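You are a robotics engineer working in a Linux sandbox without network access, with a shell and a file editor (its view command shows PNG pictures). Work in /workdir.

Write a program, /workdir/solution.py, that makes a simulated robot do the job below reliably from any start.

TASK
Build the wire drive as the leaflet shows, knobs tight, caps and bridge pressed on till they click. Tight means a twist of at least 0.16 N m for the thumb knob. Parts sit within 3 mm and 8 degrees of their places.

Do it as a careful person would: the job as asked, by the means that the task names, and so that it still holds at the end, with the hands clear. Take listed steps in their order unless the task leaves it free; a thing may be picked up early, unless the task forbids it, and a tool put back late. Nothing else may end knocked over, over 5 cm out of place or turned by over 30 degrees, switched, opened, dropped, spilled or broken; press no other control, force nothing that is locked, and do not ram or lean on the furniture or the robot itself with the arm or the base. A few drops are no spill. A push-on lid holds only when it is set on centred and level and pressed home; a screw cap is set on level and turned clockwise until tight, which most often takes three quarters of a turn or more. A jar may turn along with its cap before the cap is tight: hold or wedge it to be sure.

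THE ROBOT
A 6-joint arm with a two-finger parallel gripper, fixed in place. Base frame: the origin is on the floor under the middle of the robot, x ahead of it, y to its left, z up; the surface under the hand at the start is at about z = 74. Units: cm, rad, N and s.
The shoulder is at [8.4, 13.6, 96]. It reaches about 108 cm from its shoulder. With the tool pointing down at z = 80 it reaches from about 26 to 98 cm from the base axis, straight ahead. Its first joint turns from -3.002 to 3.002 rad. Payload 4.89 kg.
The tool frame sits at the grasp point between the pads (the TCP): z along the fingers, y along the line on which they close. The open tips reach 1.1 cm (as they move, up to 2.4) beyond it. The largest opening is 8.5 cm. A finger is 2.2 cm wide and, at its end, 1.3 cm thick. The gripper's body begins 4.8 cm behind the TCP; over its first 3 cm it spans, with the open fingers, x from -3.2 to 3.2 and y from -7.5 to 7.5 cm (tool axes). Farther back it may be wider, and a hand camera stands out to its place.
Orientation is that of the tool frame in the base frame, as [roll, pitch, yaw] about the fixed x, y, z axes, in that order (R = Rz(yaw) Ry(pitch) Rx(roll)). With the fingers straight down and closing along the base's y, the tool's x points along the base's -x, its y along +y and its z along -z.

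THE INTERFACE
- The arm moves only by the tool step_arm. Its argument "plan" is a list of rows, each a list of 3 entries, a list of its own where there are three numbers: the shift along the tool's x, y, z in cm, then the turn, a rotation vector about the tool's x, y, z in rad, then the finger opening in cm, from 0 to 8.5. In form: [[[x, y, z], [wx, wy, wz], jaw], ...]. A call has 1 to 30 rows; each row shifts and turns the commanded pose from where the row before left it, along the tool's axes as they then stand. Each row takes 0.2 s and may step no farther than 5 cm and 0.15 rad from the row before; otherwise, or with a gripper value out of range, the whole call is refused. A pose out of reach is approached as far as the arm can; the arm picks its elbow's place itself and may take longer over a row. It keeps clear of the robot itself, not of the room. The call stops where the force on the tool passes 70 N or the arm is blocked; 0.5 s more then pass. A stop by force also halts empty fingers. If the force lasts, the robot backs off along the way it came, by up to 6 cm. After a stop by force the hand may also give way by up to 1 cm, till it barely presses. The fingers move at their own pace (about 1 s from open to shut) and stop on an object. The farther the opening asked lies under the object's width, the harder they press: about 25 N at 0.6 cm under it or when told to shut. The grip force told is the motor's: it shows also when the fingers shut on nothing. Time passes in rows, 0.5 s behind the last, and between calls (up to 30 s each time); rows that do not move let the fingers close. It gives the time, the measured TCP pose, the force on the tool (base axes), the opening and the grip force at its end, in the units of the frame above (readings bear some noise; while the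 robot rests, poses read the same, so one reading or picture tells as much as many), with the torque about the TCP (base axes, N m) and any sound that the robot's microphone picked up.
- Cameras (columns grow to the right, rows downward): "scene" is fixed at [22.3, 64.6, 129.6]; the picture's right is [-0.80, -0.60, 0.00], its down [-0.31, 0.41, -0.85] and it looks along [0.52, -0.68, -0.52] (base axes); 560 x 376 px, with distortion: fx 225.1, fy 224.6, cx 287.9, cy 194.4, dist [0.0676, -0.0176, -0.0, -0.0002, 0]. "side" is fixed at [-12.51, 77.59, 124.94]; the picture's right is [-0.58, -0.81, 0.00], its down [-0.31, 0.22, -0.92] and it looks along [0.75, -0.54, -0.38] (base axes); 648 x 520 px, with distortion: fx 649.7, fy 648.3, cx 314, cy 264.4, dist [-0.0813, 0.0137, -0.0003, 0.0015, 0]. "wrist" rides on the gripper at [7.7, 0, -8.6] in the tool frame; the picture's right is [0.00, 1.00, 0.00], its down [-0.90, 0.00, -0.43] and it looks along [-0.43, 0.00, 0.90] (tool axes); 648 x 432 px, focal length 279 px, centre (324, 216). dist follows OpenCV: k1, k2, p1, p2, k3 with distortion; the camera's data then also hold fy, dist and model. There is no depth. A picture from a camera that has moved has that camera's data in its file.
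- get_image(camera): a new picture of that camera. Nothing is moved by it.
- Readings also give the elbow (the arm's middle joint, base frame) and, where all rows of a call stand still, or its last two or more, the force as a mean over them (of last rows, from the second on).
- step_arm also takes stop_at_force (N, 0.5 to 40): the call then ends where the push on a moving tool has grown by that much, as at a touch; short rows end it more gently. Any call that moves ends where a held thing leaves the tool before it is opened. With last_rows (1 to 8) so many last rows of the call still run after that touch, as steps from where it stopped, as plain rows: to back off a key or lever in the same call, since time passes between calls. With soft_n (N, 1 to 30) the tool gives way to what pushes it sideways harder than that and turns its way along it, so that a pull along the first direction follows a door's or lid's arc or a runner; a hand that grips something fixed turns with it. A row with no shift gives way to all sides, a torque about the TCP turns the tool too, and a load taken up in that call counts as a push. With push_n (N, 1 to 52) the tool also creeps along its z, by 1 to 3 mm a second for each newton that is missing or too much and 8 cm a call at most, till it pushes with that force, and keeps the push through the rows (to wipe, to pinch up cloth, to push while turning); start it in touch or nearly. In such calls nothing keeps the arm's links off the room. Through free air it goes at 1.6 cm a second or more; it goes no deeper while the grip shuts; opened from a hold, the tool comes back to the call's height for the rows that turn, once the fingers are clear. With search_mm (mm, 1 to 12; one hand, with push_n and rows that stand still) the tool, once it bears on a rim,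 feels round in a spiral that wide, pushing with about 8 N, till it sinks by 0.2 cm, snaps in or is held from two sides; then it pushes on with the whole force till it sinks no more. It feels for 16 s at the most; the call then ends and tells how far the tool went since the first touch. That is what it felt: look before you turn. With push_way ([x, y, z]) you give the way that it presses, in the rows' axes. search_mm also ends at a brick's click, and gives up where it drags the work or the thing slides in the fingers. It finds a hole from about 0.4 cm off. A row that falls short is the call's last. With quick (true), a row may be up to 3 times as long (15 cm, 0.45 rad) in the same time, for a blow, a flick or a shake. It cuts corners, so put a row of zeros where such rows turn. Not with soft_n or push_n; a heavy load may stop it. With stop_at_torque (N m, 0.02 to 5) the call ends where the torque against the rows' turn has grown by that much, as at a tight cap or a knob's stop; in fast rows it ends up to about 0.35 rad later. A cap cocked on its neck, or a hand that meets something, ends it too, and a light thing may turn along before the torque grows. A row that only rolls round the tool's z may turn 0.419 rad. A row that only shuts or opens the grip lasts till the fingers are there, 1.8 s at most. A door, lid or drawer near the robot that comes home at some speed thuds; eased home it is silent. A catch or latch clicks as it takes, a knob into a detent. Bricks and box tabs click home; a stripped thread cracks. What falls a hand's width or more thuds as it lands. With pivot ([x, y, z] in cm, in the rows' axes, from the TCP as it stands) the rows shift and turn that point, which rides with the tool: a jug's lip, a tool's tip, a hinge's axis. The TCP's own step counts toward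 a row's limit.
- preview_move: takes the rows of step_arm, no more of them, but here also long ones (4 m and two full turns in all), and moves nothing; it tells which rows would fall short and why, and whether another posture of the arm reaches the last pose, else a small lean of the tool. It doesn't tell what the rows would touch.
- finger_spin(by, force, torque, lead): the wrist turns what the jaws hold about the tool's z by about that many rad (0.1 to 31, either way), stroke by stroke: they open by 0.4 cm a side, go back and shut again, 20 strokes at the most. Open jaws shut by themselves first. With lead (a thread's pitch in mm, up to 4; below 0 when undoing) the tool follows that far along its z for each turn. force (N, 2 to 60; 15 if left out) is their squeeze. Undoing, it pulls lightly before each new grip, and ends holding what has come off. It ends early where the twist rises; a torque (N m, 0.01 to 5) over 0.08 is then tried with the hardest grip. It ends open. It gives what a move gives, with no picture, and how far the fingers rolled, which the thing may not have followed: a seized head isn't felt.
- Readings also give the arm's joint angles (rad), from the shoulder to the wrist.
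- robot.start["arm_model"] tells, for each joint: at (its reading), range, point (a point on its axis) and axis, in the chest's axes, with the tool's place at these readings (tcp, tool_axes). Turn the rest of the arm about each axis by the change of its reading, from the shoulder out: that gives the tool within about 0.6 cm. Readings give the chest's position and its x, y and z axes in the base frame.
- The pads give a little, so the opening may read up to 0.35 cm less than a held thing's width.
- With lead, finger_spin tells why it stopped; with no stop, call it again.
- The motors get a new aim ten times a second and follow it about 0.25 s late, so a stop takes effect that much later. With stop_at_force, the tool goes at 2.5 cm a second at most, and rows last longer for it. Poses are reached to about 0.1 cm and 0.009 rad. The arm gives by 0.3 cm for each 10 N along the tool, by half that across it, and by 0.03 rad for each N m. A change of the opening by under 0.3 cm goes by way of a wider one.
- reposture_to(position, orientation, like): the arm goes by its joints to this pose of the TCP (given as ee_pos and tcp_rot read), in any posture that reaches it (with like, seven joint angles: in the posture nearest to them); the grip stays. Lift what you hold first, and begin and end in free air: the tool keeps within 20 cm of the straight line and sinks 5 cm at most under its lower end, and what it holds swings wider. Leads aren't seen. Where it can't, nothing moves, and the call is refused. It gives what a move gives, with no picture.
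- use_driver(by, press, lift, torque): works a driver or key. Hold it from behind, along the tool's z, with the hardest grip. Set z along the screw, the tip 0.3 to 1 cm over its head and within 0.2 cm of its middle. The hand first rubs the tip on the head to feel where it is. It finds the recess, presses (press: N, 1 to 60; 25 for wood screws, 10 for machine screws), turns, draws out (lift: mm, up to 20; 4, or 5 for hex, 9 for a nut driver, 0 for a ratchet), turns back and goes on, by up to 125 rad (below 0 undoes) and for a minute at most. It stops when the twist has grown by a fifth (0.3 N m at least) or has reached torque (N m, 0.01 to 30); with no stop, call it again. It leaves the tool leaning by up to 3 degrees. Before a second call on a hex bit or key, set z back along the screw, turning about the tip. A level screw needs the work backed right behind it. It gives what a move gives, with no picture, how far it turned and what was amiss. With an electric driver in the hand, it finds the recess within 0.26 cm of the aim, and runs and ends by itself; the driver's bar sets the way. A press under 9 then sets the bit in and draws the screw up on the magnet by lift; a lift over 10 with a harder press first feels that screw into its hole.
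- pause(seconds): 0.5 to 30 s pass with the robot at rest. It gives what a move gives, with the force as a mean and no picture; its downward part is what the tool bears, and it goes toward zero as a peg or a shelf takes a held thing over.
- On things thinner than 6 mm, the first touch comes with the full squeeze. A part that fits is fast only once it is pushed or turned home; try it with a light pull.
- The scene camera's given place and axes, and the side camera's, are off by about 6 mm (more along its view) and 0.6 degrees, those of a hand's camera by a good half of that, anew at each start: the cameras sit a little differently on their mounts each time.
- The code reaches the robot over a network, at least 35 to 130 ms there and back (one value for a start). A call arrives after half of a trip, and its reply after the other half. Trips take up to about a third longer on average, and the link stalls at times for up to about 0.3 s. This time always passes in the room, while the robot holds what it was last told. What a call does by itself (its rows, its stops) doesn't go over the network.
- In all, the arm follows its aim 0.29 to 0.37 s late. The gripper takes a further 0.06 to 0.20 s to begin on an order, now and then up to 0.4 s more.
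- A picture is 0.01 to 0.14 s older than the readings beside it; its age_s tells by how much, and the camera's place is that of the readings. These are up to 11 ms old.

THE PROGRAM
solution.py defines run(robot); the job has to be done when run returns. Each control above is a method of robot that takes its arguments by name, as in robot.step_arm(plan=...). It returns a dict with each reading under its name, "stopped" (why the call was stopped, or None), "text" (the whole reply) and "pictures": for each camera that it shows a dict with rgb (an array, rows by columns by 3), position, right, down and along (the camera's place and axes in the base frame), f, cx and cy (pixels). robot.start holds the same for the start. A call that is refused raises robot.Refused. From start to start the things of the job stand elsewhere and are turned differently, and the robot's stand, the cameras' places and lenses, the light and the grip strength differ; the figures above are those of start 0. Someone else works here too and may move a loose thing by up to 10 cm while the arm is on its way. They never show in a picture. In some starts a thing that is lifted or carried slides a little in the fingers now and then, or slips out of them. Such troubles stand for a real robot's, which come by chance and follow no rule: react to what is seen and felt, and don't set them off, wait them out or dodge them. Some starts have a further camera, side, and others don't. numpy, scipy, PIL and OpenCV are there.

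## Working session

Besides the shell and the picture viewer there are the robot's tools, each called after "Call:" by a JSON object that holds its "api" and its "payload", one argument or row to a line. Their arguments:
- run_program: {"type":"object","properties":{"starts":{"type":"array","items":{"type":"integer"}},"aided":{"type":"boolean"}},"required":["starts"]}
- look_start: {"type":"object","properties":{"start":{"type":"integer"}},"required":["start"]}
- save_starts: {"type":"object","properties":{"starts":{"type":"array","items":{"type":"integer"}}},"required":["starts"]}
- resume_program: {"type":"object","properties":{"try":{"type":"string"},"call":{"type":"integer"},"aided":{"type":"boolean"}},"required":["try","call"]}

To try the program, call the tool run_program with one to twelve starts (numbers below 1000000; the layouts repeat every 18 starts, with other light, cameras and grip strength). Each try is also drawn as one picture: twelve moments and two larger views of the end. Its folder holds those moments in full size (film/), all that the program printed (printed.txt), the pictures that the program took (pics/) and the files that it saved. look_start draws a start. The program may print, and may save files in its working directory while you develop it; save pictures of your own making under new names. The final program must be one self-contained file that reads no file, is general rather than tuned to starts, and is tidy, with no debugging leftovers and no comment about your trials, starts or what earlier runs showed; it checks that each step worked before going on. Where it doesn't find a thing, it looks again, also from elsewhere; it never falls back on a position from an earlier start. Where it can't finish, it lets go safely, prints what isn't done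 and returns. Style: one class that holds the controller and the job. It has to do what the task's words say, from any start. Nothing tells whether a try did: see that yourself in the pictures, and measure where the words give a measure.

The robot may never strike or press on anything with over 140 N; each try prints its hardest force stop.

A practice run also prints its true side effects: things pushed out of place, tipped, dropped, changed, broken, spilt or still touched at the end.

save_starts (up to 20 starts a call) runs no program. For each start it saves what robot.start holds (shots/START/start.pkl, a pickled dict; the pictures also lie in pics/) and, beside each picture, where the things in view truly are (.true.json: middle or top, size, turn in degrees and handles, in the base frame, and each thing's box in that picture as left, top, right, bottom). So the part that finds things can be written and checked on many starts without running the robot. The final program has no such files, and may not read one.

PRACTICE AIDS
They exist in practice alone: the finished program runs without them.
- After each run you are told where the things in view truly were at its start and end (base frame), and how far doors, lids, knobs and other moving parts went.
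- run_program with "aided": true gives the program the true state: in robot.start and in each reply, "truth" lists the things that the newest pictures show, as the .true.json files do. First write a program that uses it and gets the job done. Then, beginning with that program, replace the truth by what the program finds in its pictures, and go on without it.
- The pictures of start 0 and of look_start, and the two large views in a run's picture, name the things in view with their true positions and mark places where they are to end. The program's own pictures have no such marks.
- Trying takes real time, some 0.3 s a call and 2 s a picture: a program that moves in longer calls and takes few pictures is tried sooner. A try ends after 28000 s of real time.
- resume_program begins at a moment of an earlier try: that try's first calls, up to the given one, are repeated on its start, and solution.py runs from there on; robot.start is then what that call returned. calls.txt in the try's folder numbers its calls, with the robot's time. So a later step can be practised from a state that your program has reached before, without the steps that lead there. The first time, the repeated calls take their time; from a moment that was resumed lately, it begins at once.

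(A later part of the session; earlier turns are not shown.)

View /workdir/a.png

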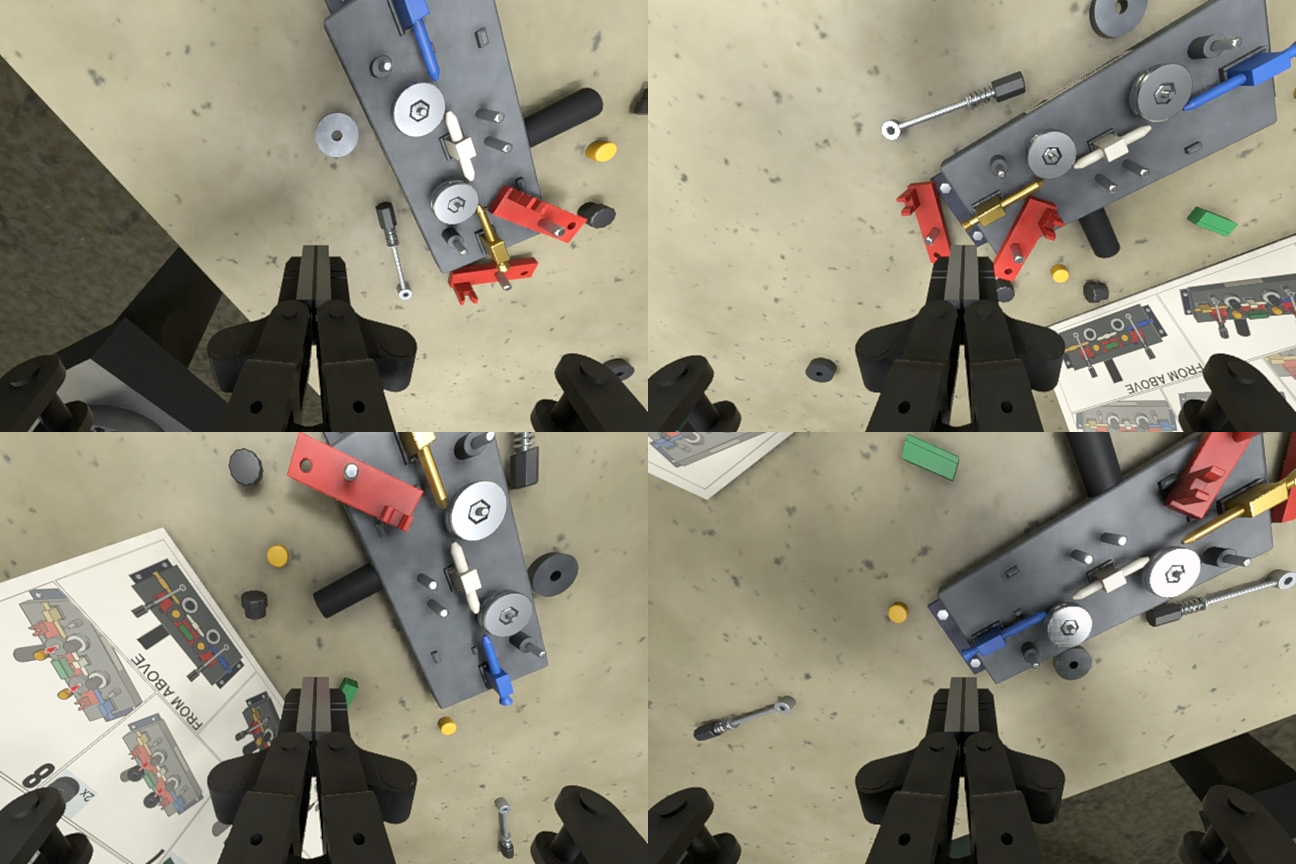

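```bash
cd /workdir/dev; wc -l p*.py tail*.py; cat mk.sh; cat p1_geom.py
```

```text
  516 p1_geom.py
  291 p2_find.py
  157 p3_motion.py
  194 p4_look.py
  209 p5_pick.py
  166 p6_mount.py
   22 tail_drop.py
   94 tail_log.py
    9 tail_resume.py
    2 tail_survey.py
   33 tail_tumble.py
   83 tail_x1.py
   24 tail_x2.py
    9 tail_x3.py
 1809 total
#!/bin/bash
# mk.sh tailfile : solution.py = core + dev tail
cd /workdir/dev; cat p[1-8]_*.py > core.py; cat core.py "$@" > ../solution.py
"""Builds the four-roll wire drive in the order of its leaflet.

Everything is found with the hand camera by fitting solid models to the edges in its pictures.
Lengths are in cm and poses are 4 x 4 matrices. The housing's frame has its origin in the middle
pocket, x along the wire, y toward the motor and z up. A part's frame has its origin at the foot
of the hole or block by which it is mounted.
"""
from functools import lru_cache
from itertools import islice, product

import cv2
import numpy as np
from scipy.spatial import ConvexHull, KDTree
from scipy.spatial.transform import Rotation

PI = np.pi


class Record:
    """Named fields."""

    def __init__(self, **fields):
        vars(self).update(fields)


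# ---------------------------------------------------------------- poses

def pose(place=(0, 0, 0), turn=(0, 0, 0)):
    """The pose at a place, turned by a rotation vector or by a yaw."""
    out = np.eye(4)
    out[:3, :3] = cv2.Rodrigues(np.array((0, 0, turn) if np.isscalar(turn) else turn, float))[0]
    out[:3, 3] = place
    return out


def inverse(frame):
    out = np.eye(4)
    out[:3, :3] = frame[:3, :3].T
    out[:3, 3] = -frame[:3, :3].T @ frame[:3, 3]
    return out


def apply(frame, points):
    return np.asarray(points, float) @ frame[:3, :3].T + frame[:3, 3]


def shifted(frame, by):
    out = frame.copy()
    out[:3, 3] += by
    return out


def raised(frame, by):
    return shifted(frame, (0, 0, by))


def backed(hand, by):
    return hand @ pose((0, 0, -by))


def rotvec(frame):
    return Rotation.from_matrix(frame[:3, :3]).as_rotvec()


def yaw_of(frame):
    return np.arctan2(frame[1, 0], frame[0, 0])


def wrap(angle, period=2 * PI):
    return (angle + period / 2) % period - period / 2


def unit(vectors):
    return vectors / np.maximum(np.linalg.norm(vectors, axis=-1, keepdims=True), 1e-9)


DOWN = pose(turn=(0, PI, 0))


def hand_pose(place, yaw, lean=(0, 0)):
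    """The tool pointing down, turned by yaw and then leaned about the base's x and y."""
    return pose(place, (lean[0], lean[1], 0)) @ pose(turn=float(yaw)) @ DOWN


def yaw_and_lean(hand):
    across = np.cross((0, 0, -1), hand[:3, 2])
    lean = unit(across) * np.arctan2(np.linalg.norm(across), -hand[2, 2])
    return yaw_of(pose(turn=-lean) @ hand @ DOWN), lean[:2]


# ---------------------------------------------------------------- solid models

def block(xs, ys, zs):
    return np.array([(x, y, z) for x in xs for y in ys for z in zs], float)


def ring(radius, z, at=(0, 0), sides=32, phase=0.0):
    angles = phase + np.arange(sides) * 2 * PI / sides
    return np.c_[at[0] + radius * np.cos(angles), at[1] + radius * np.sin(angles), np.full(sides, z)]


def post(profile, at=(0, 0), sides=32, phase=0.0):
    """An upright turned solid; profile lists (z, radius)."""
    return np.vstack([ring(radius, z, at, sides, phase) for z, radius in profile])


def rod(profile, height, sides=24, phase=0.0):
    """A turned solid along x; profile lists (x, radius)."""
    return post(profile, (0, height), sides, phase)[:, [2, 0, 1]]


def edge_samples(start, end, spacing):
    count = max(1, round(np.linalg.norm(end - start) / spacing))
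    return start + np.outer((np.arange(count) + 0.5) / count, end - start)


def model(solids, holes=(), spacing=0.2):
    """Convex solids and the rims of holes in their tops and bottoms, with points along all of their edges."""
    rows, planes = [], []
    for index, corners in enumerate(solids):
        hull = ConvexHull(corners)
        planes.append(np.unique(hull.equations.round(6), axis=0))
        normals = hull.equations[:, :3]
        for face, neighbours in enumerate(hull.neighbors):
            for opposite, other in enumerate(neighbours):
                bend = normals[face] @ normals[other]
                if other > face and bend < 0.9999:
                    start, end = corners[np.delete(hull.simplices[face], opposite)]
                    rows += [(*point, *unit(end - start), *normals[face], *normals[other], bend < 0.8, index)
                             for point in edge_samples(start, end, spacing)]
    for index, rim in enumerate(holes, len(solids)):
        out = (0, 0, 1 if rim[0, 2] > 0.1 else -1)
        for start, end in zip(rim, np.roll(rim, 1, axis=0)):
            rows += [(*point, *unit(end - start), *out, *out, True, index)
                     for point in edge_samples(start, end, spacing)]
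    rows = np.array(rows, float)
    return Record(solids=solids, holes=holes, planes=planes, corners=np.vstack(solids), points=rows[:, :3],
                  tangents=rows[:, 3:6], normals=rows[:, 6:12].reshape(-1, 2, 3), crease=rows[:, 12] > 0,
                  owner=rows[:, 13].astype(int), bias=np.zeros(len(rows)))


def lying(kind, turn):
    """A part turned in some way, with its middle over the origin and its lowest corner at height zero."""
    return shifted(turn, (*-apply(turn, kind.middle)[:2], -apply(turn, kind.corners)[:, 2].min()))


def resting_poses(kind):
    """The poses in which a part can lie on a level bench, upright first."""
    faces = ConvexHull(kind.corners).equations
    heights = -(faces[:, :3] @ kind.middle + faces[:, 3])
    feet = kind.middle + heights[:, None] * faces[:, :3]
    stable = ((feet @ faces[:, :3].T + faces[:, 3]).max(1) < 1e-6) & (heights < 2.3)
    downs = [np.array([0.0, 0, -1])]
    for down in faces[stable][np.argsort(heights[stable]), :3]:
        down = np.array([np.hypot(*down[:2]), 0, down[2]]) if kind.symmetry > 2 else down
        if all(down @ other < 0.8 for other in downs):
            downs.append(down)
    return [lying(kind, pose(turn=Rotation.align_vectors([(0, 0, -1)], [down])[0].as_rotvec())) for down in downs]


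def pinch(width, axes, *points):
    """Where a part can be held: across one axis, or from all round in the plane of two."""
    basis = np.eye(3)[["xyz".index(axis) for axis in axes]]
    ways = ring(1, 0, sides=24 if len(axes) == 2 else 2)[:, :len(axes)] @ basis
    return [Record(point=np.array(point, float), width=width, axis=way, flat=len(axes) == 1)
            for point in points for way in ways]


def kind_of_part(name, colour, symmetry, solids, holes, pinches):
    """A part's model. symmetry tells in how many equal steps it may be turned about its z."""
    kind = model(solids, holes)
    kind.name, kind.colour, kind.symmetry, kind.pinches = name, colour, symmetry, pinches
    kind.middle = np.average([corners.mean(0) for corners in solids], 0,
                             [ConvexHull(corners).volume for corners in solids])
    kind.radius = np.linalg.norm(kind.corners - kind.middle, axis=1).max()
    kind.rests = resting_poses(kind)
    return kind


def bore(radius, heights, at=(0, 0), sides=20, phase=0.0):
    return [ring(radius, z, at, sides, phase) for z in heights]


def guide(name, colour, symmetry, half, tubes):
    return kind_of_part(name, colour, symmetry,
                        [block((-half, half), (-0.6, 0.6), (0, 2.6))] + [rod(tube, 1.6) for tube in tubes], [],
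                        pinch(1.2, "y", (0, 0, 1.7), (0, 0, 0.9)) + pinch(2.6, "z", (0, 0, 1.3))
                        + pinch(2 * half, "x", *block((0,), (-0.3, 0.3), (0.4, 2.3)))
                        + pinch(0.8, "yz", (half + 1.4, 0, 1.6)))


def roll(name, symmetry, radius, holes):
    kind = kind_of_part(name, "grey", symmetry, [post([(0, radius), (1.2, radius)], sides=48)], holes,
                        pinch(2 * radius, "xy", (0, 0, 0.6)) + pinch(1.2, "z", (-1.3, 0, 0.6)))
    kind.rests = [rest for rest in kind.rests if rest[2, 2] > -0.5]
    return kind


def red_arm(name, side):
    def prong(inner, outer):
        return np.vstack([block((inner, outer), (0.05, 1.03), (2.23, 3.0)),
                          block((outer, (inner + outer) / 2), (0.05, 1.03), (3.38,))])

    solids = [block((-1.09, 8.49), (-1.69, 1.09), (0, 0.96)),
              post([(0.96, 0.47), (3.03, 0.47), (3.18, 0.32)], (3.2, -0.72), 20),
              block((6.36, 8.24), (0.05, 1.03), (0.96, 2.23)), prong(6.93, 6.36), prong(7.67, 8.24)]
    return kind_of_part(name, "red", 1, [corners * (side, 1, 1) for corners in solids], bore(0.44, (0.96, 0)),
                        pinch(0.98, "xy", (side * 3.2, -0.72, 2.2)) + pinch(1.9, "x", (side * 7.3, 0.54, 2.2))
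                        + pinch(2.8, "y", (side * 4.8, -0.3, 0.5), (side * 1.2, -0.3, 0.5))
                        + pinch(1.0, "z", *block((side * 1.4, side * 5.0), (-1.2, 0.6), (0.48,))))


ROUND = 36
END_TUBES = [(1.2, 0.4), (4.8, 0.4), (5.4, 0.15)], [(-2.2, 0.4), (-1.2, 0.4)], [(-2.8, 0.6), (-2.2, 0.4)]
INLET = guide("inlet guide", "blue", 1, 1.2, END_TUBES)
OUTLET = guide("outlet guide", "yellow", 1, 1.2, END_TUBES)
MIDDLE = guide("middle guide", "grey", 2, 0.8,
               [[(side * 0.8, 0.4), (side * 2.6, 0.4), (side * 3.2, 0.15)] for side in (-1, 1)])
DRIVE_ROLL = roll("drive roll", 6, 1.97, bore(0.83, (1.2, 0), sides=6, phase=PI / 6))
PRESSURE_ROLL = roll("pressure roll", ROUND, 1.98, bore(0.52, (1.2, 0)))
KNOB = kind_of_part("thumb knob", "grey", ROUND, [post([(0, 1.05), (1.0, 1.05)]), post([(1.0, 1.23), (2.04, 1.23)])],
                    bore(0.4, (0,)), pinch(2.48, "xy", (0, 0, 1.5)) + pinch(2.04, "z", (0, 0, 1.02)))
LEFT_ARM = red_arm("left red arm", -1)
RIGHT_ARM = red_arm("right red arm", 1)
BRIDGE = kind_of_part("green bridge", "green", 2, [block((-2.09, 2.09), (-0.79, 0.79), (0, 1.66))],
                      bore(0.44, (0,), (-1.3, 0)) + bore(0.44, (0,), (1.3, 0)),
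                      pinch(4.2, "x", (0, 0, 0.83)) + pinch(1.6, "y", *block((-1.6, 0, 1.6), (0,), (0.83,)))
                      + pinch(1.7, "z", *block((-1.6, 0, 1.6), (0,), (0.83,))))
CAP = kind_of_part("yellow cap", "yellow", ROUND, [post([(0, 0.94), (1.15, 0.94), (1.29, 0.8)])], bore(0.52, (0,)),
                   pinch(1.88, "xy", (0, 0, 0.65)) + pinch(1.3, "z", (0, 0, 0.65)))
TENSIONER = kind_of_part(
    "tensioner", "grey", 1,
    [post([(0, 0.82), (1.39, 0.82)]), rod([(0.75, 0.26), (7.35, 0.26)], 0.89), rod([(7.35, 0.7), (7.5, 0.7)], 0.89),
     rod([(7.5, 0.28), (9.8, 0.28)], 0.89), rod([(9.8, 0.96), (12.38, 0.96)], 0.89, 8, PI / 8)], bore(0.4, (1.39, 0)),
    pinch(1.66, "xy", (0, 0, 0.7)) + pinch(0.55, "yz", (5.5, 0, 0.89)) + pinch(1.8, "y", (11, 0, 0.89))
    + pinch(1.8, "z", (11, 0, 0.89)))
KINDS = [INLET, MIDDLE, OUTLET, DRIVE_ROLL, KNOB, LEFT_ARM, RIGHT_ARM, BRIDGE, PRESSURE_ROLL, CAP, TENSIONER]
FLAT_SIDED = [INLET, MIDDLE, OUTLET, BRIDGE]
SNAPPING = [BRIDGE, CAP]
RED_ARMS = [LEFT_ARM, RIGHT_ARM]


def pocket(x, half):
    outer = half + 0.25
    return [block((x - outer, x + outer), (side * 0.68, side * 0.91), (0, 0.42)) for side in (-1, 1)] + \
           [block((x + side * half, x + side * outer), (-0.68, 0.68), (0, 0.42)) for side in (-1, 1)]


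def housing():
    solids = [block((-13.43, 13.43), (-5.53, 5.88), (-2.55, -0.14))] + pocket(0, 0.86)
    for side in (-1, 1):
        shaft, pivot, anchor = (side * 4.5, -2.11), (side * 1.3, 2.73), (side * 8.6, -3.27)
        solids += pocket(side * 11.22, 1.28) + [
            post([(0, 1.18), (0.98, 1.18)], shaft),
            post([(0.98, 0.79), (1.95, 0.79), (2.15, 0.6)], shaft, 6, PI / 6),
            post([(2.15, 0.29), (2.88, 0.29), (3.0, 0.19)], shaft, 16),
            post([(0, 0.39), (2.85, 0.39), (3.0, 0.25)], pivot, 20),
            post([(0, 0.74), (1.7, 0.74)], anchor, 24),
            post([(1.7, 0.34), (3.45, 0.34), (3.6, 0.21)], anchor, 20),
            block((side * 6.0, side * 7.2), (3.92, 4.52), (0, 0.48)),
            block((side * 7.4, side * 8.2), (0.43, 0.91), (0, 0.33))]
    return model(solids, spacing=0.25)


HOUSING = housing()
HOUSING_HEIGHT = 3.0
HOUSING_FOOT = model([block((-15.5, 15.5), (-4.6, 4.8), (-3, -2.55)),
                      post([(5.0, 1.4), (12.0, 1.4)], (3.0, -1.5), 16)[:, [0, 2, 1]]], spacing=0.3)
LEAFLET_SLOPE = pose(turn=(PI / 3, 0, 0))
LEAFLET = model([apply(LEAFLET_SLOPE, block((-21, 21), (0, 30), (-0.1, 0)))], spacing=0.8)
LEAFLET_STAND = model([np.vstack([LEAFLET.corners, block((-21, 21), (22,), (0,))])], spacing=0.8)
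LEAFLET_STAND.points = np.vstack([LEAFLET_STAND.points,
                                  apply(LEAFLET_SLOPE, block(np.arange(-20, 21), np.arange(1, 30), (0,)))])


def seats():
    """Where the parts go, in the leaflet's order.

    entry is how high a part stands when it meets its pin or pocket, and depth how high when the hand has done
    lowering it. It is held by its first pinch with the finger tips at a point, closing at a turn from its y.
    """
    def seat(kind, place, yaw, entry, point, turn, depth=0.0):
        width = kind.pinches[0].width
        tool = np.add(point, (0, 0, finger_reach(width)))
        return Record(kind=kind, place=pose(place, float(yaw)), entry=entry, depth=depth, width=width, frame=None,
                      grips=[hand_pose(tool, turn + flip) for flip in (0, PI)])

    sides = (-1, 1)
    return [seat(INLET, (-11.22, -0.06, 0), 0, 0.42, (0, 0, 1.0), 0),
            seat(MIDDLE, (0, -0.06, 0), 0, 0.42, (0, 0, 1.0), 0),
            seat(OUTLET, (11.22, -0.06, 0), PI, 0.42, (0, 0, 1.0), 0),
            *(seat(DRIVE_ROLL, (side * 4.5, -2.11, 1.0), 0, 2.0, (0, 0, 0.35), 0) for side in sides),
            *(seat(KNOB, (side * 4.5, -2.11, 2.2), 0, 0.8, (0, 0, 0.5), PI / 2, 0.6) for side in sides),
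            *(seat(kind, (side * 1.3, 2.73, 0), 0, 3.0, (side * 3.2, -0.72, 1.35), PI / 2)
              for side, kind in zip(sides, RED_ARMS)),
            seat(BRIDGE, (0, 2.73, 1.8), 0, 1.2, (0, 0, 0.4), PI / 2),
            *(seat(PRESSURE_ROLL, (side * 4.5, 2.01, 1.0), 0, 2.2, (0, 0, 0.35), -side * 0.75, 1.1) for side in sides),
            *(seat(CAP, (side * 4.5, 2.01, 2.25), 0, 0.95, (0, 0, 0.4), -side * 0.7) for side in sides),
            *(seat(TENSIONER, (side * 8.6, -3.27, 1.7), PI / 2, 1.9, (0, 0, 0.4), 0) for side in sides)]


# ---------------------------------------------------------------- pictures

CAMERA = np.array([[0, -0.9027, -0.4303, 7.69], [1, 0, 0, 0], [0, -0.4303, 0.9027, -8.56], [0, 0, 0, 1]])


def finger_reach(opening):
    """How far the finger tips stand beyond the TCP."""
    return np.interp(opening, (0, 1.5, 3, 4.5, 6.5, 8.5), (2.42, 2.45, 2.37, 2.2, 1.77, 1.1))


def finger_boxes(opening, margin=0.0):
    """The fingers' pads and knuckles as (x, y, z) ranges in the tool frame."""
    half, tip = opening / 2, finger_reach(opening)
    return [((-x - margin, x + margin), sorted((side * (half + inner), side * (half + outer + margin))),
             (tip - back, tip - front + margin))
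            for side in (-1, 1)
            for x, inner, outer, front, back in ((1.1, -margin, 0.75, 0, 3.8), (0.8, 0, 1.3, 0.2, 3.8),
                                                 (2.0, -0.3, 1.6, 3.7, 7.5), (1.4, 0, 3.0, 4.3, 7.5))]


def hand_boxes(opening):
    """The whole gripper with its camera."""
    half = 5.6 + 0.22 * opening
    return finger_boxes(opening) + [((-3.2, 3.2), (-half, half), (-8, -4.8)), ((-4.5, 4.5), (-7.5, 7.5), (-20, -7.8)),
                                    ((0, 10.5), (-3, 3), (-13, -7))]


@lru_cache(64)
def hand_corners(opening):
    return np.vstack([block(*box) for box in hand_boxes(opening)])


def lowest(hand, opening):
    """The height of the gripper's lowest corner."""
    return (hand_corners(opening) @ hand[2, :3]).min() + hand[2, 3]


def gap_to(boxes, points):
    """The least distance from points to boxes; below zero inside."""
    boxes = np.array(boxes)
    beyond = np.maximum(boxes[:, :, 0] - points[:, None], points[:, None] - boxes[:, :, 1])
    return (np.linalg.norm(beyond.clip(0), axis=2) + beyond.max(2).clip(None, 0)).min(initial=9)


def project(view, points):
    local = apply(inverse(view.camera), points)
    return view.centre + view.focal * local[..., :2] / np.maximum(local[..., 2:], 1e-3)


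def on_level(view, pixel, z):
    """The point at a height that a pixel shows."""
    ray = view.camera[:3, :3] @ np.r_[(pixel - view.centre) / view.focal, 1]
    return view.camera[:3, 3] + ray * (z - view.camera[2, 3]) / min(ray[2], -0.01)


def outline(view, solids, frame, mask, value):
    """Paints the silhouettes of solids into a mask of the picture."""
    for corners in solids:
        pixels = np.clip(project(view, apply(frame, corners)), -2000, 2000).astype(np.float32)
        cv2.fillConvexPoly(mask, (cv2.convexHull(pixels) * 16).astype(np.int32), value, shift=4)
    return mask


def sample(image, pixels, order=cv2.INTER_LINEAR):
    pixels = pixels.astype(np.float32)
    return cv2.remap(image, pixels[..., 0], pixels[..., 1], order)


def hidden(points, eye, planes, skin=0.03):
    """Which points lie behind or inside one of the convex solids."""
    out = np.zeros(len(points), bool)
    for faces in planes:
        at_point = points @ faces[:, :3].T + faces[:, 3] + skin
        rate = faces[:, :3] @ eye + faces[:, 3] + skin - at_point
        cross = -at_point / np.where(np.abs(rate) < 1e-9, 1e-9, rate)
        out |= np.where(rate < 0, cross, 0).max(1).clip(0) < np.where(rate >= 0, cross, 1).min(1).clip(None, 1)
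    return out


def edges_in(view, shape, frame, others, span):
    """The model's edge points that a picture shows, with the edge strength across each of them."""
    eye = apply(inverse(frame), view.camera[:3, 3])
    facing = np.einsum("nkd,nd->nk", shape.normals, eye - shape.points) > 0
    rim = facing[:, 0] != facing[:, 1]
    ids = np.flatnonzero(rim | (shape.crease & facing.any(1)))
    world = apply(frame, shape.points[ids])
    pixels = project(view, world)
    seen = sample(view.free, pixels[None], cv2.INTER_NEAREST)[0] > 0
    seen[seen] = ~hidden(shape.points[ids[seen]], eye, shape.planes)
    for other, where in others:
        around = project(view, apply(where, other.corners))
        if seen.any() and (around.min(0) < pixels.max(0)).all() and (around.max(0) > pixels.min(0)).all():
            back = inverse(where)
            seen[seen] = ~hidden(apply(back, world[seen]), apply(back, view.camera[:3, 3]), other.planes, -0.03)
    along = project(view, world + 0.01 * shape.tangents[ids] @ frame[:3, :3].T) - pixels
    seen &= np.linalg.norm(along, axis=1) * np.linalg.norm(world - view.camera[:3, 3], axis=1) > 0.003 * view.focal
    if seen.sum() < 4:
        return None
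    ids, world, pixels, along = ids[seen], world[seen], pixels[seen], unit(along[seen])
    across = along[:, ::-1] * (-1, 1)
    steps = np.arange(-2 * span - 2, 2 * span + 3) / 2
    line = pixels[:, None] + (shape.bias[ids, None] + steps)[..., None] * across[:, None]
    colours = sum(sample(view.image, line + side * along[:, None], cv2.INTER_CUBIC) for side in (-1, 0, 1)) / 3
    change = np.linalg.norm(colours[:, 3:-1] - colours[:, 1:-3], axis=2)
    level = cv2.blur(colours.max(2), (9, 1))[:, 2:-2]
    slope = np.stack([((project(view, world + 0.01 * axis) - pixels) * across).sum(1) / 0.01 for axis in np.eye(3)], 1)
    return Record(view=view, ids=ids, world=world, pixels=pixels, across=across, slope=slope, rim=rim[ids],
                  change=change, strength=change / (change + 0.1 * level + 4), span=span)


def nearest_edges(edges, width):
    """The offset in pixels from each model point to its likeliest picture edge, and that edge's strength."""
    change = edges.change
    offsets = np.arange(1, change.shape[1] - 1) / 2 - edges.span
    peak = (change[:, 1:-1] >= change[:, :-2]) & (change[:, 1:-1] > change[:, 2:])
    merit = peak * edges.strength[:, 1:-1] ** 2 * np.exp(-0.5 * (offsets / width) ** 2)
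    rows, best = np.arange(len(change)), merit.argmax(1)
    before, top, after = (change[rows, best + k] for k in range(3))
    fine = np.clip((before - after) / np.minimum(2 * (before + after - 2 * top), -1e-6), -0.5, 0.5)
    return offsets[best] + fine / 2, edges.strength[rows, best + 1] * peak[rows, best]


def edge_weights(offset, strength, width):
    return strength ** 2 / (1 + (offset / width) ** 2) ** 2


def leverage(edges, frame):
    """Pixels that each edge point moves for shifts along and turns about a frame's axes."""
    return np.c_[edges.slope @ frame[:3, :3], np.cross(edges.world - frame[:3, 3], edges.slope) @ frame[:3, :3]]


def gather(views, shape, frame, others, span):
    return [edges for edges in (edges_in(view, shape, frame, others, span) for view in views) if edges]


def upright_at(frame, shape):
    return pose(apply(frame, (shape.corners.min(0) + shape.corners.max(0)) / 2))


def nudged(frame, about, step):
    return about @ pose(step[:3], step[3:]) @ inverse(about) @ frame


def sweep(views, shape, frame, ranges, others=(), about=None, count=11):
    """The pose, within ranges of the six freedoms, at which the model lies on the strongest edges."""
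    about = upright_at(frame, shape) if about is None else about
    steps = np.stack(np.meshgrid(*[np.linspace(-size, size, count) if size else [0.0] for size in ranges]), -1)
    steps = steps.reshape(-1, 6)
    merit = np.zeros(len(steps))
    for edges in gather(views, shape, frame, others, 24):
        some = slice(None, None, 1 + len(edges.ids) // 300)
        moves = steps @ leverage(edges, about)[some].T
        blur = max(1.0, 2 * np.abs(moves).max(0).mean() / count)
        strength = cv2.GaussianBlur(edges.strength[some], (0, 1), blur) * np.where(edges.rim[some], 1, 0.5)[:, None]
        columns = np.clip(np.rint(2 * (moves + edges.span)).astype(int), 0, strength.shape[1] - 1)
        merit += strength[np.arange(len(strength)), columns].sum(1)
    return nudged(frame, about, steps[merit.argmax()]) if merit.any() else frame


def refine(views, shape, frame, spread, others=(), about=None, expected=None, widths=(2.0, 1.2, 0.8, 0.6)):
    """Draws the model onto the nearest edges. spread tells how far each freedom may stray from the expected pose."""
    about = upright_at(frame, shape) if about is None else about
    expected = frame if expected is None else expected
    free = np.flatnonzero(spread)
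    stiffness = np.diag(1 / np.array(spread, float)[free] ** 2)
    for width in widths:
        astray = inverse(about) @ frame @ inverse(expected) @ about
        normal, pull = stiffness.copy(), -stiffness @ np.r_[astray[:3, 3], rotvec(astray)][free]
        for edges in gather(views, shape, frame, others, 6):
            offset, strength = nearest_edges(edges, 1.5 * width)
            lever = leverage(edges, about)[:, free]
            weighted = lever.T * edge_weights(offset, strength, width)
            normal += weighted @ lever
            pull += weighted @ offset
        step = np.zeros(6)
        step[free] = np.linalg.solve(normal, pull)
        frame = nudged(frame, about, step)
    return frame


def agreement(views, shape, frame, others=(), owner=None):
    """How well the model's outline and holes lie on picture edges, from 0 to 1."""
    marks = []
    for edges in gather(views, shape, frame, others, 4):
        offset, strength = nearest_edges(edges, 1.5)
        owners = shape.owner[edges.ids]
        counted = edges.rim | (owners >= len(shape.solids)) if owner is None else owners == owner
        marks += list((np.minimum(1, strength / 0.55) ** 2 * np.exp(-0.5 * (offset / 0.9) ** 2))[counted])
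    return np.mean(marks) if len(marks) >= 8 else 0.0


def traced(view, shape, frame):
    """A copy of a model that keeps only the edges which a picture shows, and expects them just as it shows them."""
    edges = edges_in(view, shape, frame, (), 4)
    if edges is None:
        return shape
    offset, strength = nearest_edges(edges, 2.0)
    clear = (strength > 0.3) & (np.abs(offset) < 2.8)
    kept = {name: getattr(shape, name)[edges.ids[clear]] for name in ("points", "tangents", "normals", "crease", "owner")}
    return Record(**{**vars(shape), **kept, "bias": offset[clear]})


def make_view(picture, mount, opening):
    """A hand camera picture with the tool's pose and a mask of what the gripper leaves free."""
    told = np.eye(4)
    told[:3, :3] = Rotation.from_matrix(np.array([picture[k] for k in ("right", "down", "along")]).T).as_matrix()
    told[:3, 3] = picture["position"]
    view = Record(picture=picture, image=picture["rgb"].astype(np.float32), told=told, camera=told @ mount,
                  hand=told @ inverse(CAMERA), opening=opening, focal=picture["f"],
                  centre=np.array([picture["cx"], picture["cy"]]) - 0.5)
    view.free = np.zeros(view.image.shape[:2], np.uint8)
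    view.free[4:335, 4:-4] = 1
    margin = 0.06 if np.any(mount != np.eye(4)) else 0.6
    outline(view, [block(*box) for box in finger_boxes(opening, margin)], view.hand, view.free, 0)
    return view
```

```bash
cd /workdir/dev; cat p2_find.py
```

```text
# ---------------------------------------------------------------- finding things

def ramp(values, low, high):
    return np.clip((values - low) / (high - low), 0, 1)


def tones(image):
    """Brightness, redness and blueness on a log scale."""
    red, green, blue = np.log(cv2.GaussianBlur(image, (0, 0), 0.7) + 8).transpose(2, 0, 1)
    return np.dstack([(red + 2 * green + blue) / 4, red - green, blue - green])


def bench_tone(views):
    pixels = np.vstack([tones(view.image)[view.free > 0][::17] for view in views])
    return np.median(pixels[pixels[:, 2] < np.median(pixels[:, 2])], axis=0)


def contrast(view, bench):
    """The picture's tones less those of the bare bench round about, and where it is light enough for the bench."""
    tone = tones(view.image)
    bare = (np.abs(tone - bench) < (0.9, 0.08, 0.13)).all(2) & (view.free > 0)
    small = cv2.resize(np.dstack([tone, np.ones(bare.shape)]).astype(np.float32) * bare[..., None], None,
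                       fx=0.25, fy=0.25, interpolation=cv2.INTER_AREA)
    small = cv2.GaussianBlur(small, (0, 0), 4) + 0.05 * cv2.GaussianBlur(small, (0, 0), 15)
    ground = (small[..., :3] + 1e-3 * bench) / (small[..., 3:] + 1e-3)
    ground = cv2.resize(ground.astype(np.float32), bare.shape[::-1])
    return tone - ground, tone[..., 0] > bench[0] - 1


def glare(yellow, bright):
    """Those bright patches that are shot through with yellow: brass that mirrors a lamp."""
    both = cv2.morphologyEx(np.minimum(1, yellow + bright), cv2.MORPH_CLOSE, np.ones((5, 5)))
    labels = cv2.connectedComponents((both > 0.4).astype(np.uint8))[1]
    share = np.bincount(labels.ravel(), yellow.ravel()) / np.bincount(labels.ravel())
    return both * (labels > 0) * (share[labels] > 0.1)


def colours(view, bench):
    """For each colour of part, how surely each pixel shows it."""
    tone, lit = contrast(view, bench)
    light, redness, blueness = tone.transpose(2, 0, 1)
    red = ramp(redness, 0.22, 0.45)
    blue = ramp(blueness, 0.3, 0.5) * ramp(-redness, 0.1, 0.2)
    green = ramp(-redness, 0.16, 0.32) * ramp(-blueness, -0.2, 0)
    yellow = ramp(-blueness, 0.12, 0.26) * (1 - red) * (1 - green)
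    yellow = np.maximum(yellow, glare(yellow, ramp(light, 0.08, 0.2) * (1 - np.max([red, blue, green], axis=0))))
    grey = np.maximum(ramp(blueness + 0.15 * ramp(light, 0.1, 1), 0.04, 0.12), ramp(np.abs(light + 0.2), 0.55, 0.95))
    grey *= 1 - np.max([red, blue, green, yellow], axis=0)
    some = np.minimum(1, red + blue + green + yellow + grey)
    return {"red": red, "blue": blue, "green": green, "yellow": yellow, "grey": grey, "any": some,
            "pale": grey * ramp(light, -0.7, -0.3), "bare": (1 - some) * lit}


def frame_points(width, ys):
    """Points round a rectangle."""
    corners = np.array([(-width, ys[0], 0), (width, ys[0], 0), (width, ys[1], 0), (-width, ys[1], 0)], float)
    return np.vstack([edge_samples(a, b, 4) for a, b in zip(corners, np.roll(corners, -1, axis=0))])


def scan(views, colour, inner, outer, xs, ys, z, yaws):
    """The pose of a grid that puts the inner points on a colour and the outer points off it, and how well."""
    places = np.stack(np.meshgrid(xs, ys, [z]), -1).reshape(-1, 1, 3)
    points = np.vstack([inner, outer])
    best = (-1.0, None)
    for yaw in yaws:
        world = places + apply(pose(turn=float(yaw)), points)
        total, count = 0, 0.2
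        for view in views:
            pixels = project(view, world)
            seen = sample(view.free, pixels, cv2.INTER_NEAREST)
            total, count = total + seen * (2 * sample(view.colours[colour], pixels) - 1), count + seen
        votes = total / count
        merit = (votes[:, :len(inner)].mean(1) - votes[:, len(inner):].mean(1)) / 2
        if merit.max() > best[0]:
            best = (merit.max(), pose(places[merit.argmax(), 0], float(yaw)))
    return best


def find_housing(views, bench):
    """The housing's pose to within about half a centimetre, or None."""
    inner, outer = frame_points(12.2, (-4.2, 4.6)), frame_points(17.5, (-8.5, 8.5))
    merit, frame = scan(views, "grey", inner, outer, np.arange(40, 96, 1.5), np.arange(-36, 64, 1.5),
                        bench + HOUSING_HEIGHT - 1, np.arange(-PI, 0, 0.1))
    if merit < 0.5:
        return None
    fits = []
    for turn in (0.0, PI):
        fit = sweep(views, HOUSING, raised(frame, 1) @ pose(turn=turn), (1.8, 1.8, 0, 0, 0, 0.12), count=15)
        fits.append(sweep(views, HOUSING, fit, (0.5, 0.5, 0, 0, 0, 0.03)))

    def motor(fit):
        pixels = [project(view, apply(fit, [(3, y, -1) for y in range(7, 12)]))[None] for view in views]
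        return sum((sample(view.colours["grey"] * view.free, at)).sum() for view, at in zip(views, pixels))

    return max(fits, key=motor)


def find_leaflet(views, bench):
    """The pose of the middle of the leaflet's lower edge, with y pointing away from the reader, or None."""
    inner, outer = frame_points(19.5, (1.2, 14)), frame_points(23, (-2, 40))
    inner, outer = apply(LEAFLET_SLOPE, inner), apply(LEAFLET_SLOPE, outer[outer[:, 1] < 20])
    merit, frame = scan(views, "pale", inner, outer, np.arange(56, 122, 1.5), np.arange(-45, 75, 1.5), bench,
                        np.arange(-PI / 2 - 0.6, -PI / 2 + 0.61, 0.08))
    if merit < 0.35:
        return None
    frame = sweep(views, LEAFLET, frame, (2, 2, 0, 0, 0, 0.08), count=15)
    return refine(views, LEAFLET, frame, (1, 1, 0, 0, 0, 0.1))


def calibrate(views, housing, mount):
    """Fits the housing's pose and the camera's place on its mount to pictures from many sides."""
    for view in views:
        alone = sweep([view], HOUSING, housing, (1.2, 1.2, 0.9, 0, 0, 0), count=15)
        alone = refine([view], HOUSING, alone, (1, 1, 1, 0.02, 0.02, 0.02), widths=(3, 2, 2, 1.2, 0.8))
        view.marks = project(view, apply(alone, HOUSING.points))
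    stiffness = np.diag(1 / np.array([1, 1, 1, 0.1] + [0.4] * 3 + [0.01] * 3) ** 2)
    for width in (30, 6, 3, 1.5, 1, 0.8, 0.6, 0.6):
        normal, pull = stiffness.copy(), -stiffness @ np.r_[np.zeros(4), mount[:3, 3], rotvec(mount)]
        for edges in gather(views, HOUSING, housing, (), 6):
            offset, strength = nearest_edges(edges, 1.5 * width)
            if width > 2:
                offset, strength = ((edges.view.marks[edges.ids] - edges.pixels) * edges.across).sum(1), 1
            lever = np.c_[leverage(edges, housing)[:, (0, 1, 2, 5)], -leverage(edges, edges.view.camera)]
            weighted = lever.T * edge_weights(offset, strength, width)
            normal += weighted @ lever
            pull += weighted @ offset
        step = np.linalg.solve(normal, pull)
        housing, mount = housing @ pose(step[:3], step[3]), mount @ pose(step[4:7], step[7:])
        for view in views:
            view.camera = view.told @ mount
    return housing, mount


def silhouette(view, shape, frame, grown=0):
    mask = outline(view, shape.solids, frame, np.zeros_like(view.free), 1)
    return cv2.dilate(mask, np.ones((2 * grown + 1,) * 2, np.uint8))


def rule_out(views, shape, frame):
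    """Takes a known thing out of the search."""
    for view in views:
        if apply(inverse(view.camera) @ frame, shape.corners)[:, 2].max() > 3:
            view.open &= 1 - silhouette(view, shape, frame, 5 if shape is LEAFLET_STAND else 2)


def overlap(views, kind, frame):
    """How well a part's silhouette matches a patch of its colour, and what share of it is in sight."""
    hits, size, spill, sight = 0, 0, 0, 0
    for view in views:
        corners = project(view, apply(frame, kind.corners))
        if (np.abs(corners - view.centre) > 2 * view.centre).any():
            continue
        inside, own = silhouette(view, kind, frame), view.colours[kind.colour]
        border = silhouette(view, kind, frame, round(0.7 * view.focal / distance_to(view, frame[:3, 3]))) - inside
        whole = inside.sum() / max(0.01, (np.abs(corners - view.centre) < view.centre).all(1).mean())
        inside, border = inside * view.open > 0, border * view.open > 0
        hits += (0.7 * own[inside] + 0.3 * view.colours["any"][inside]).sum()
        size += inside.sum()
        spill += own[border].sum()
        sight = max(sight, inside.sum() / max(whole, 1))
    return hits / max(size + spill, 1), sight


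def distance_to(view, point):
    return np.linalg.norm(point - view.camera[:3, 3])


def middle_of(part):
    return apply(part.frame, part.kind.middle)


def patches(views, bench):
    """Coloured patches of a part's size that no known thing explains; grey, cut-off and distant ones come last."""
    found = []
    for view in views:
        for colour in {kind.colour for kind in KINDS}:
            mask = ((view.colours[colour] > 0.5) & (view.open > 0)).astype(np.uint8)
            _, labels, stats, middles = cv2.connectedComponentsWithStats(mask)
            for label in 1 + np.flatnonzero(stats[1:, 4] > 25):
                spot = on_level(view, middles[label], bench + 0.8)
                depth, distance = apply(inverse(view.camera), spot)[2], distance_to(view, spot)
                area = stats[label, 4] * (depth / view.focal) ** 2 * depth / distance
                if 0.9 < area < 70 and distance < 70:
                    patch = (labels == label).astype(np.uint8)
                    around = (cv2.dilate(patch, np.ones((int(3 * view.focal / distance),) * 2)) - patch) * view.open > 0
                    if around.any() and view.colours["bare"][around].mean() > 0.55:
                        cut = (cv2.dilate(patch, np.ones((3, 3))) > view.open).any()
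                        found.append(Record(colour=colour, spot=np.r_[spot[:2], bench], view=view,
                                            pixels=np.nonzero(patch), distance=distance, cut=cut))
    return sorted(found, key=lambda patch: (patch.colour == "grey", patch.cut, patch.distance))


def overhead(view, spot, half, grid):
    """A camera in the same place that looks straight down, with a spot of the bench in its middle."""
    flat = Record(camera=pose(view.camera[:3, 3], (PI, 0, 0)), focal=(view.camera[2, 3] - spot[2]) / grid, centre=0)
    flat.centre = half - project(flat, spot)
    return flat


def guesses(views, kind, rest, spot):
    """The poses near a spot in which a part lying a certain way covers most of its colour, with their merits."""
    grid = 0.2 if kind.radius > 3 else 0.12
    half, reach = int((kind.radius + 2) / grid), int(kind.radius / grid) + 4
    steps = np.arange(-half - reach, half + reach + 1) * grid
    ground = spot + np.stack(np.meshgrid(steps, -steps, [0]), -1)[:, :, 0]
    evidence = [sample((view.colours[kind.colour] + view.colours["any"] - 1) * view.open, project(view, ground))
                for view in views]
    flats = [overhead(view, spot, half, grid) for view in views]
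    level = abs(rest[2, 2]) > 0.99
    period = 2 * PI / kind.symmetry if level else 2 * PI
    found = []
    for yaw in np.arange(0, period, min(0.3, 0.6 / kind.radius) if kind.symmetry <= 2 or not level else 7):
        frame = pose(spot, float(yaw)) @ rest
        merit = sum(cv2.matchTemplate(seen.astype(np.float32), outline(
            flat, kind.solids, frame, np.zeros((2 * half + 1,) * 2, np.float32), 1), cv2.TM_CCORR)
                    for flat, seen in zip(flats, evidence))
        _, best, _, (column, row) = cv2.minMaxLoc(merit)
        found.append((best * grid ** 2, yaw, shifted(frame, ((column - reach) * grid, (reach - row) * grid, 0))))
    found.sort(key=lambda guess: -guess[0])
    turned = [guess for guess in found if abs(wrap(guess[1] - found[0][1], period)) > 1.2]
    return [(merit, kind, frame) for merit, _, frame in found[:1] + turned[:1]]


def settle(views, kind, frame, others, play=0.3):
    """Fits a part that lies on the bench to the edges near its supposed pose."""
    turns = kind.symmetry <= 2 or abs(frame[2, 2]) < 0.99
    spread = (1, 1, 0, 0, 0, 0.1 * turns)
    frame = sweep(views, kind, frame, (play, play, 0, 0, 0, turns * play / kind.radius), others, count=9)
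    frame = refine(views, kind, frame, spread, others)
    if kind is TENSIONER:
        frame = max((refine(views, kind, frame @ pose((x, 0, 0)), spread, others) for x in (-1, -0.5, 0, 0.5, 1)),
                    key=lambda fit: agreement(views, kind, fit, others))
    if kind is DRIVE_ROLL and not turns:
        frame = max((frame @ pose(turn=turn) for turn in np.linspace(-PI / 6, PI / 6, 10, endpoint=False)),
                    key=lambda fit: agreement(views, kind, fit, others, len(kind.solids)))
        frame = refine(views, kind, frame, (1, 1, 0, 0, 0, 0.1), others)
    return frame


def showing(views, point, radius):
    """The three pictures that show a point from nearest and most steeply, and the most of a circle round it."""
    def cost(view):
        share = sample(view.open, project(view, point + ring(radius, 0))[None], cv2.INTER_NEAREST).mean()
        return distance_to(view, point) ** 3 / (view.camera[2, 3] - point[2]) ** 2 / (0.1 + share) ** 2

    views = [view for view in views if sample(view.free, project(view, point)[None, None], cv2.INTER_NEAREST)[0, 0]]
    return sorted(views, key=cost)[:3]


def likeness(views, kind, frame, others):
    """A mark for a supposed part: its colour, its outline and the holes that it should show."""
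    match, sight = overlap(views, kind, frame)
    if match < 0.45 or sight < 0.6:
        return 0.0
    holes = [agreement(views, kind, frame, others, len(kind.solids) + index) for index in range(len(kind.holes))]
    return match + agreement(views, kind, frame, others) + 0.05 * (frame[2, 2] > 0.99) \
        + 0.4 * max(0, max(holes, default=0) - 0.4)


def identify(views, patch, kinds, upset, others):
    """The part that best explains a patch, or None. Parts of the upset kinds may lie any way up."""
    kinds = [kind for kind in kinds if kind.colour == patch.colour]
    views = showing(views, patch.spot + (0, 0, 0.8), 4) or [patch.view]
    found = [guess for kind in kinds for rest in kind.rests[:None if kind in upset else 1]
             for guess in guesses(views, kind, rest, patch.spot)]
    found = sorted((guess for guess in found if silhouette(patch.view, *guess[1:], 2)[patch.pixels].mean() > 0.3),
                   key=lambda guess: -guess[0])
    parts = []
    for merit, kind, frame in found[:12]:
        if merit > 0 and merit > 0.55 * found[0][0]:
            frame = settle(views, kind, frame, others)
            parts.append(Record(kind=kind, frame=frame, mark=likeness(views, kind, frame, others),
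                                distance=distance_to(views[0], patch.spot), examined=False))
    return max((part for part in parts if part.mark > 1.25), key=lambda part: part.mark, default=None)


def find_parts(views, bench, kinds, upset, others):
    """The parts that the pictures show where they are still open to the search."""
    parts, tried = [], []
    for patch in patches(views, bench):
        if patch.view.open[patch.pixels].mean() < 0.5 or any(
                patch.colour == other.colour and np.linalg.norm(patch.spot - other.spot) < 1 for other in tried):
            continue
        tried.append(patch)
        part = identify(views, patch, kinds, upset, others)
        if part:
            parts.append(part)
            rule_out(views, part.kind, part.frame)
    return parts
```

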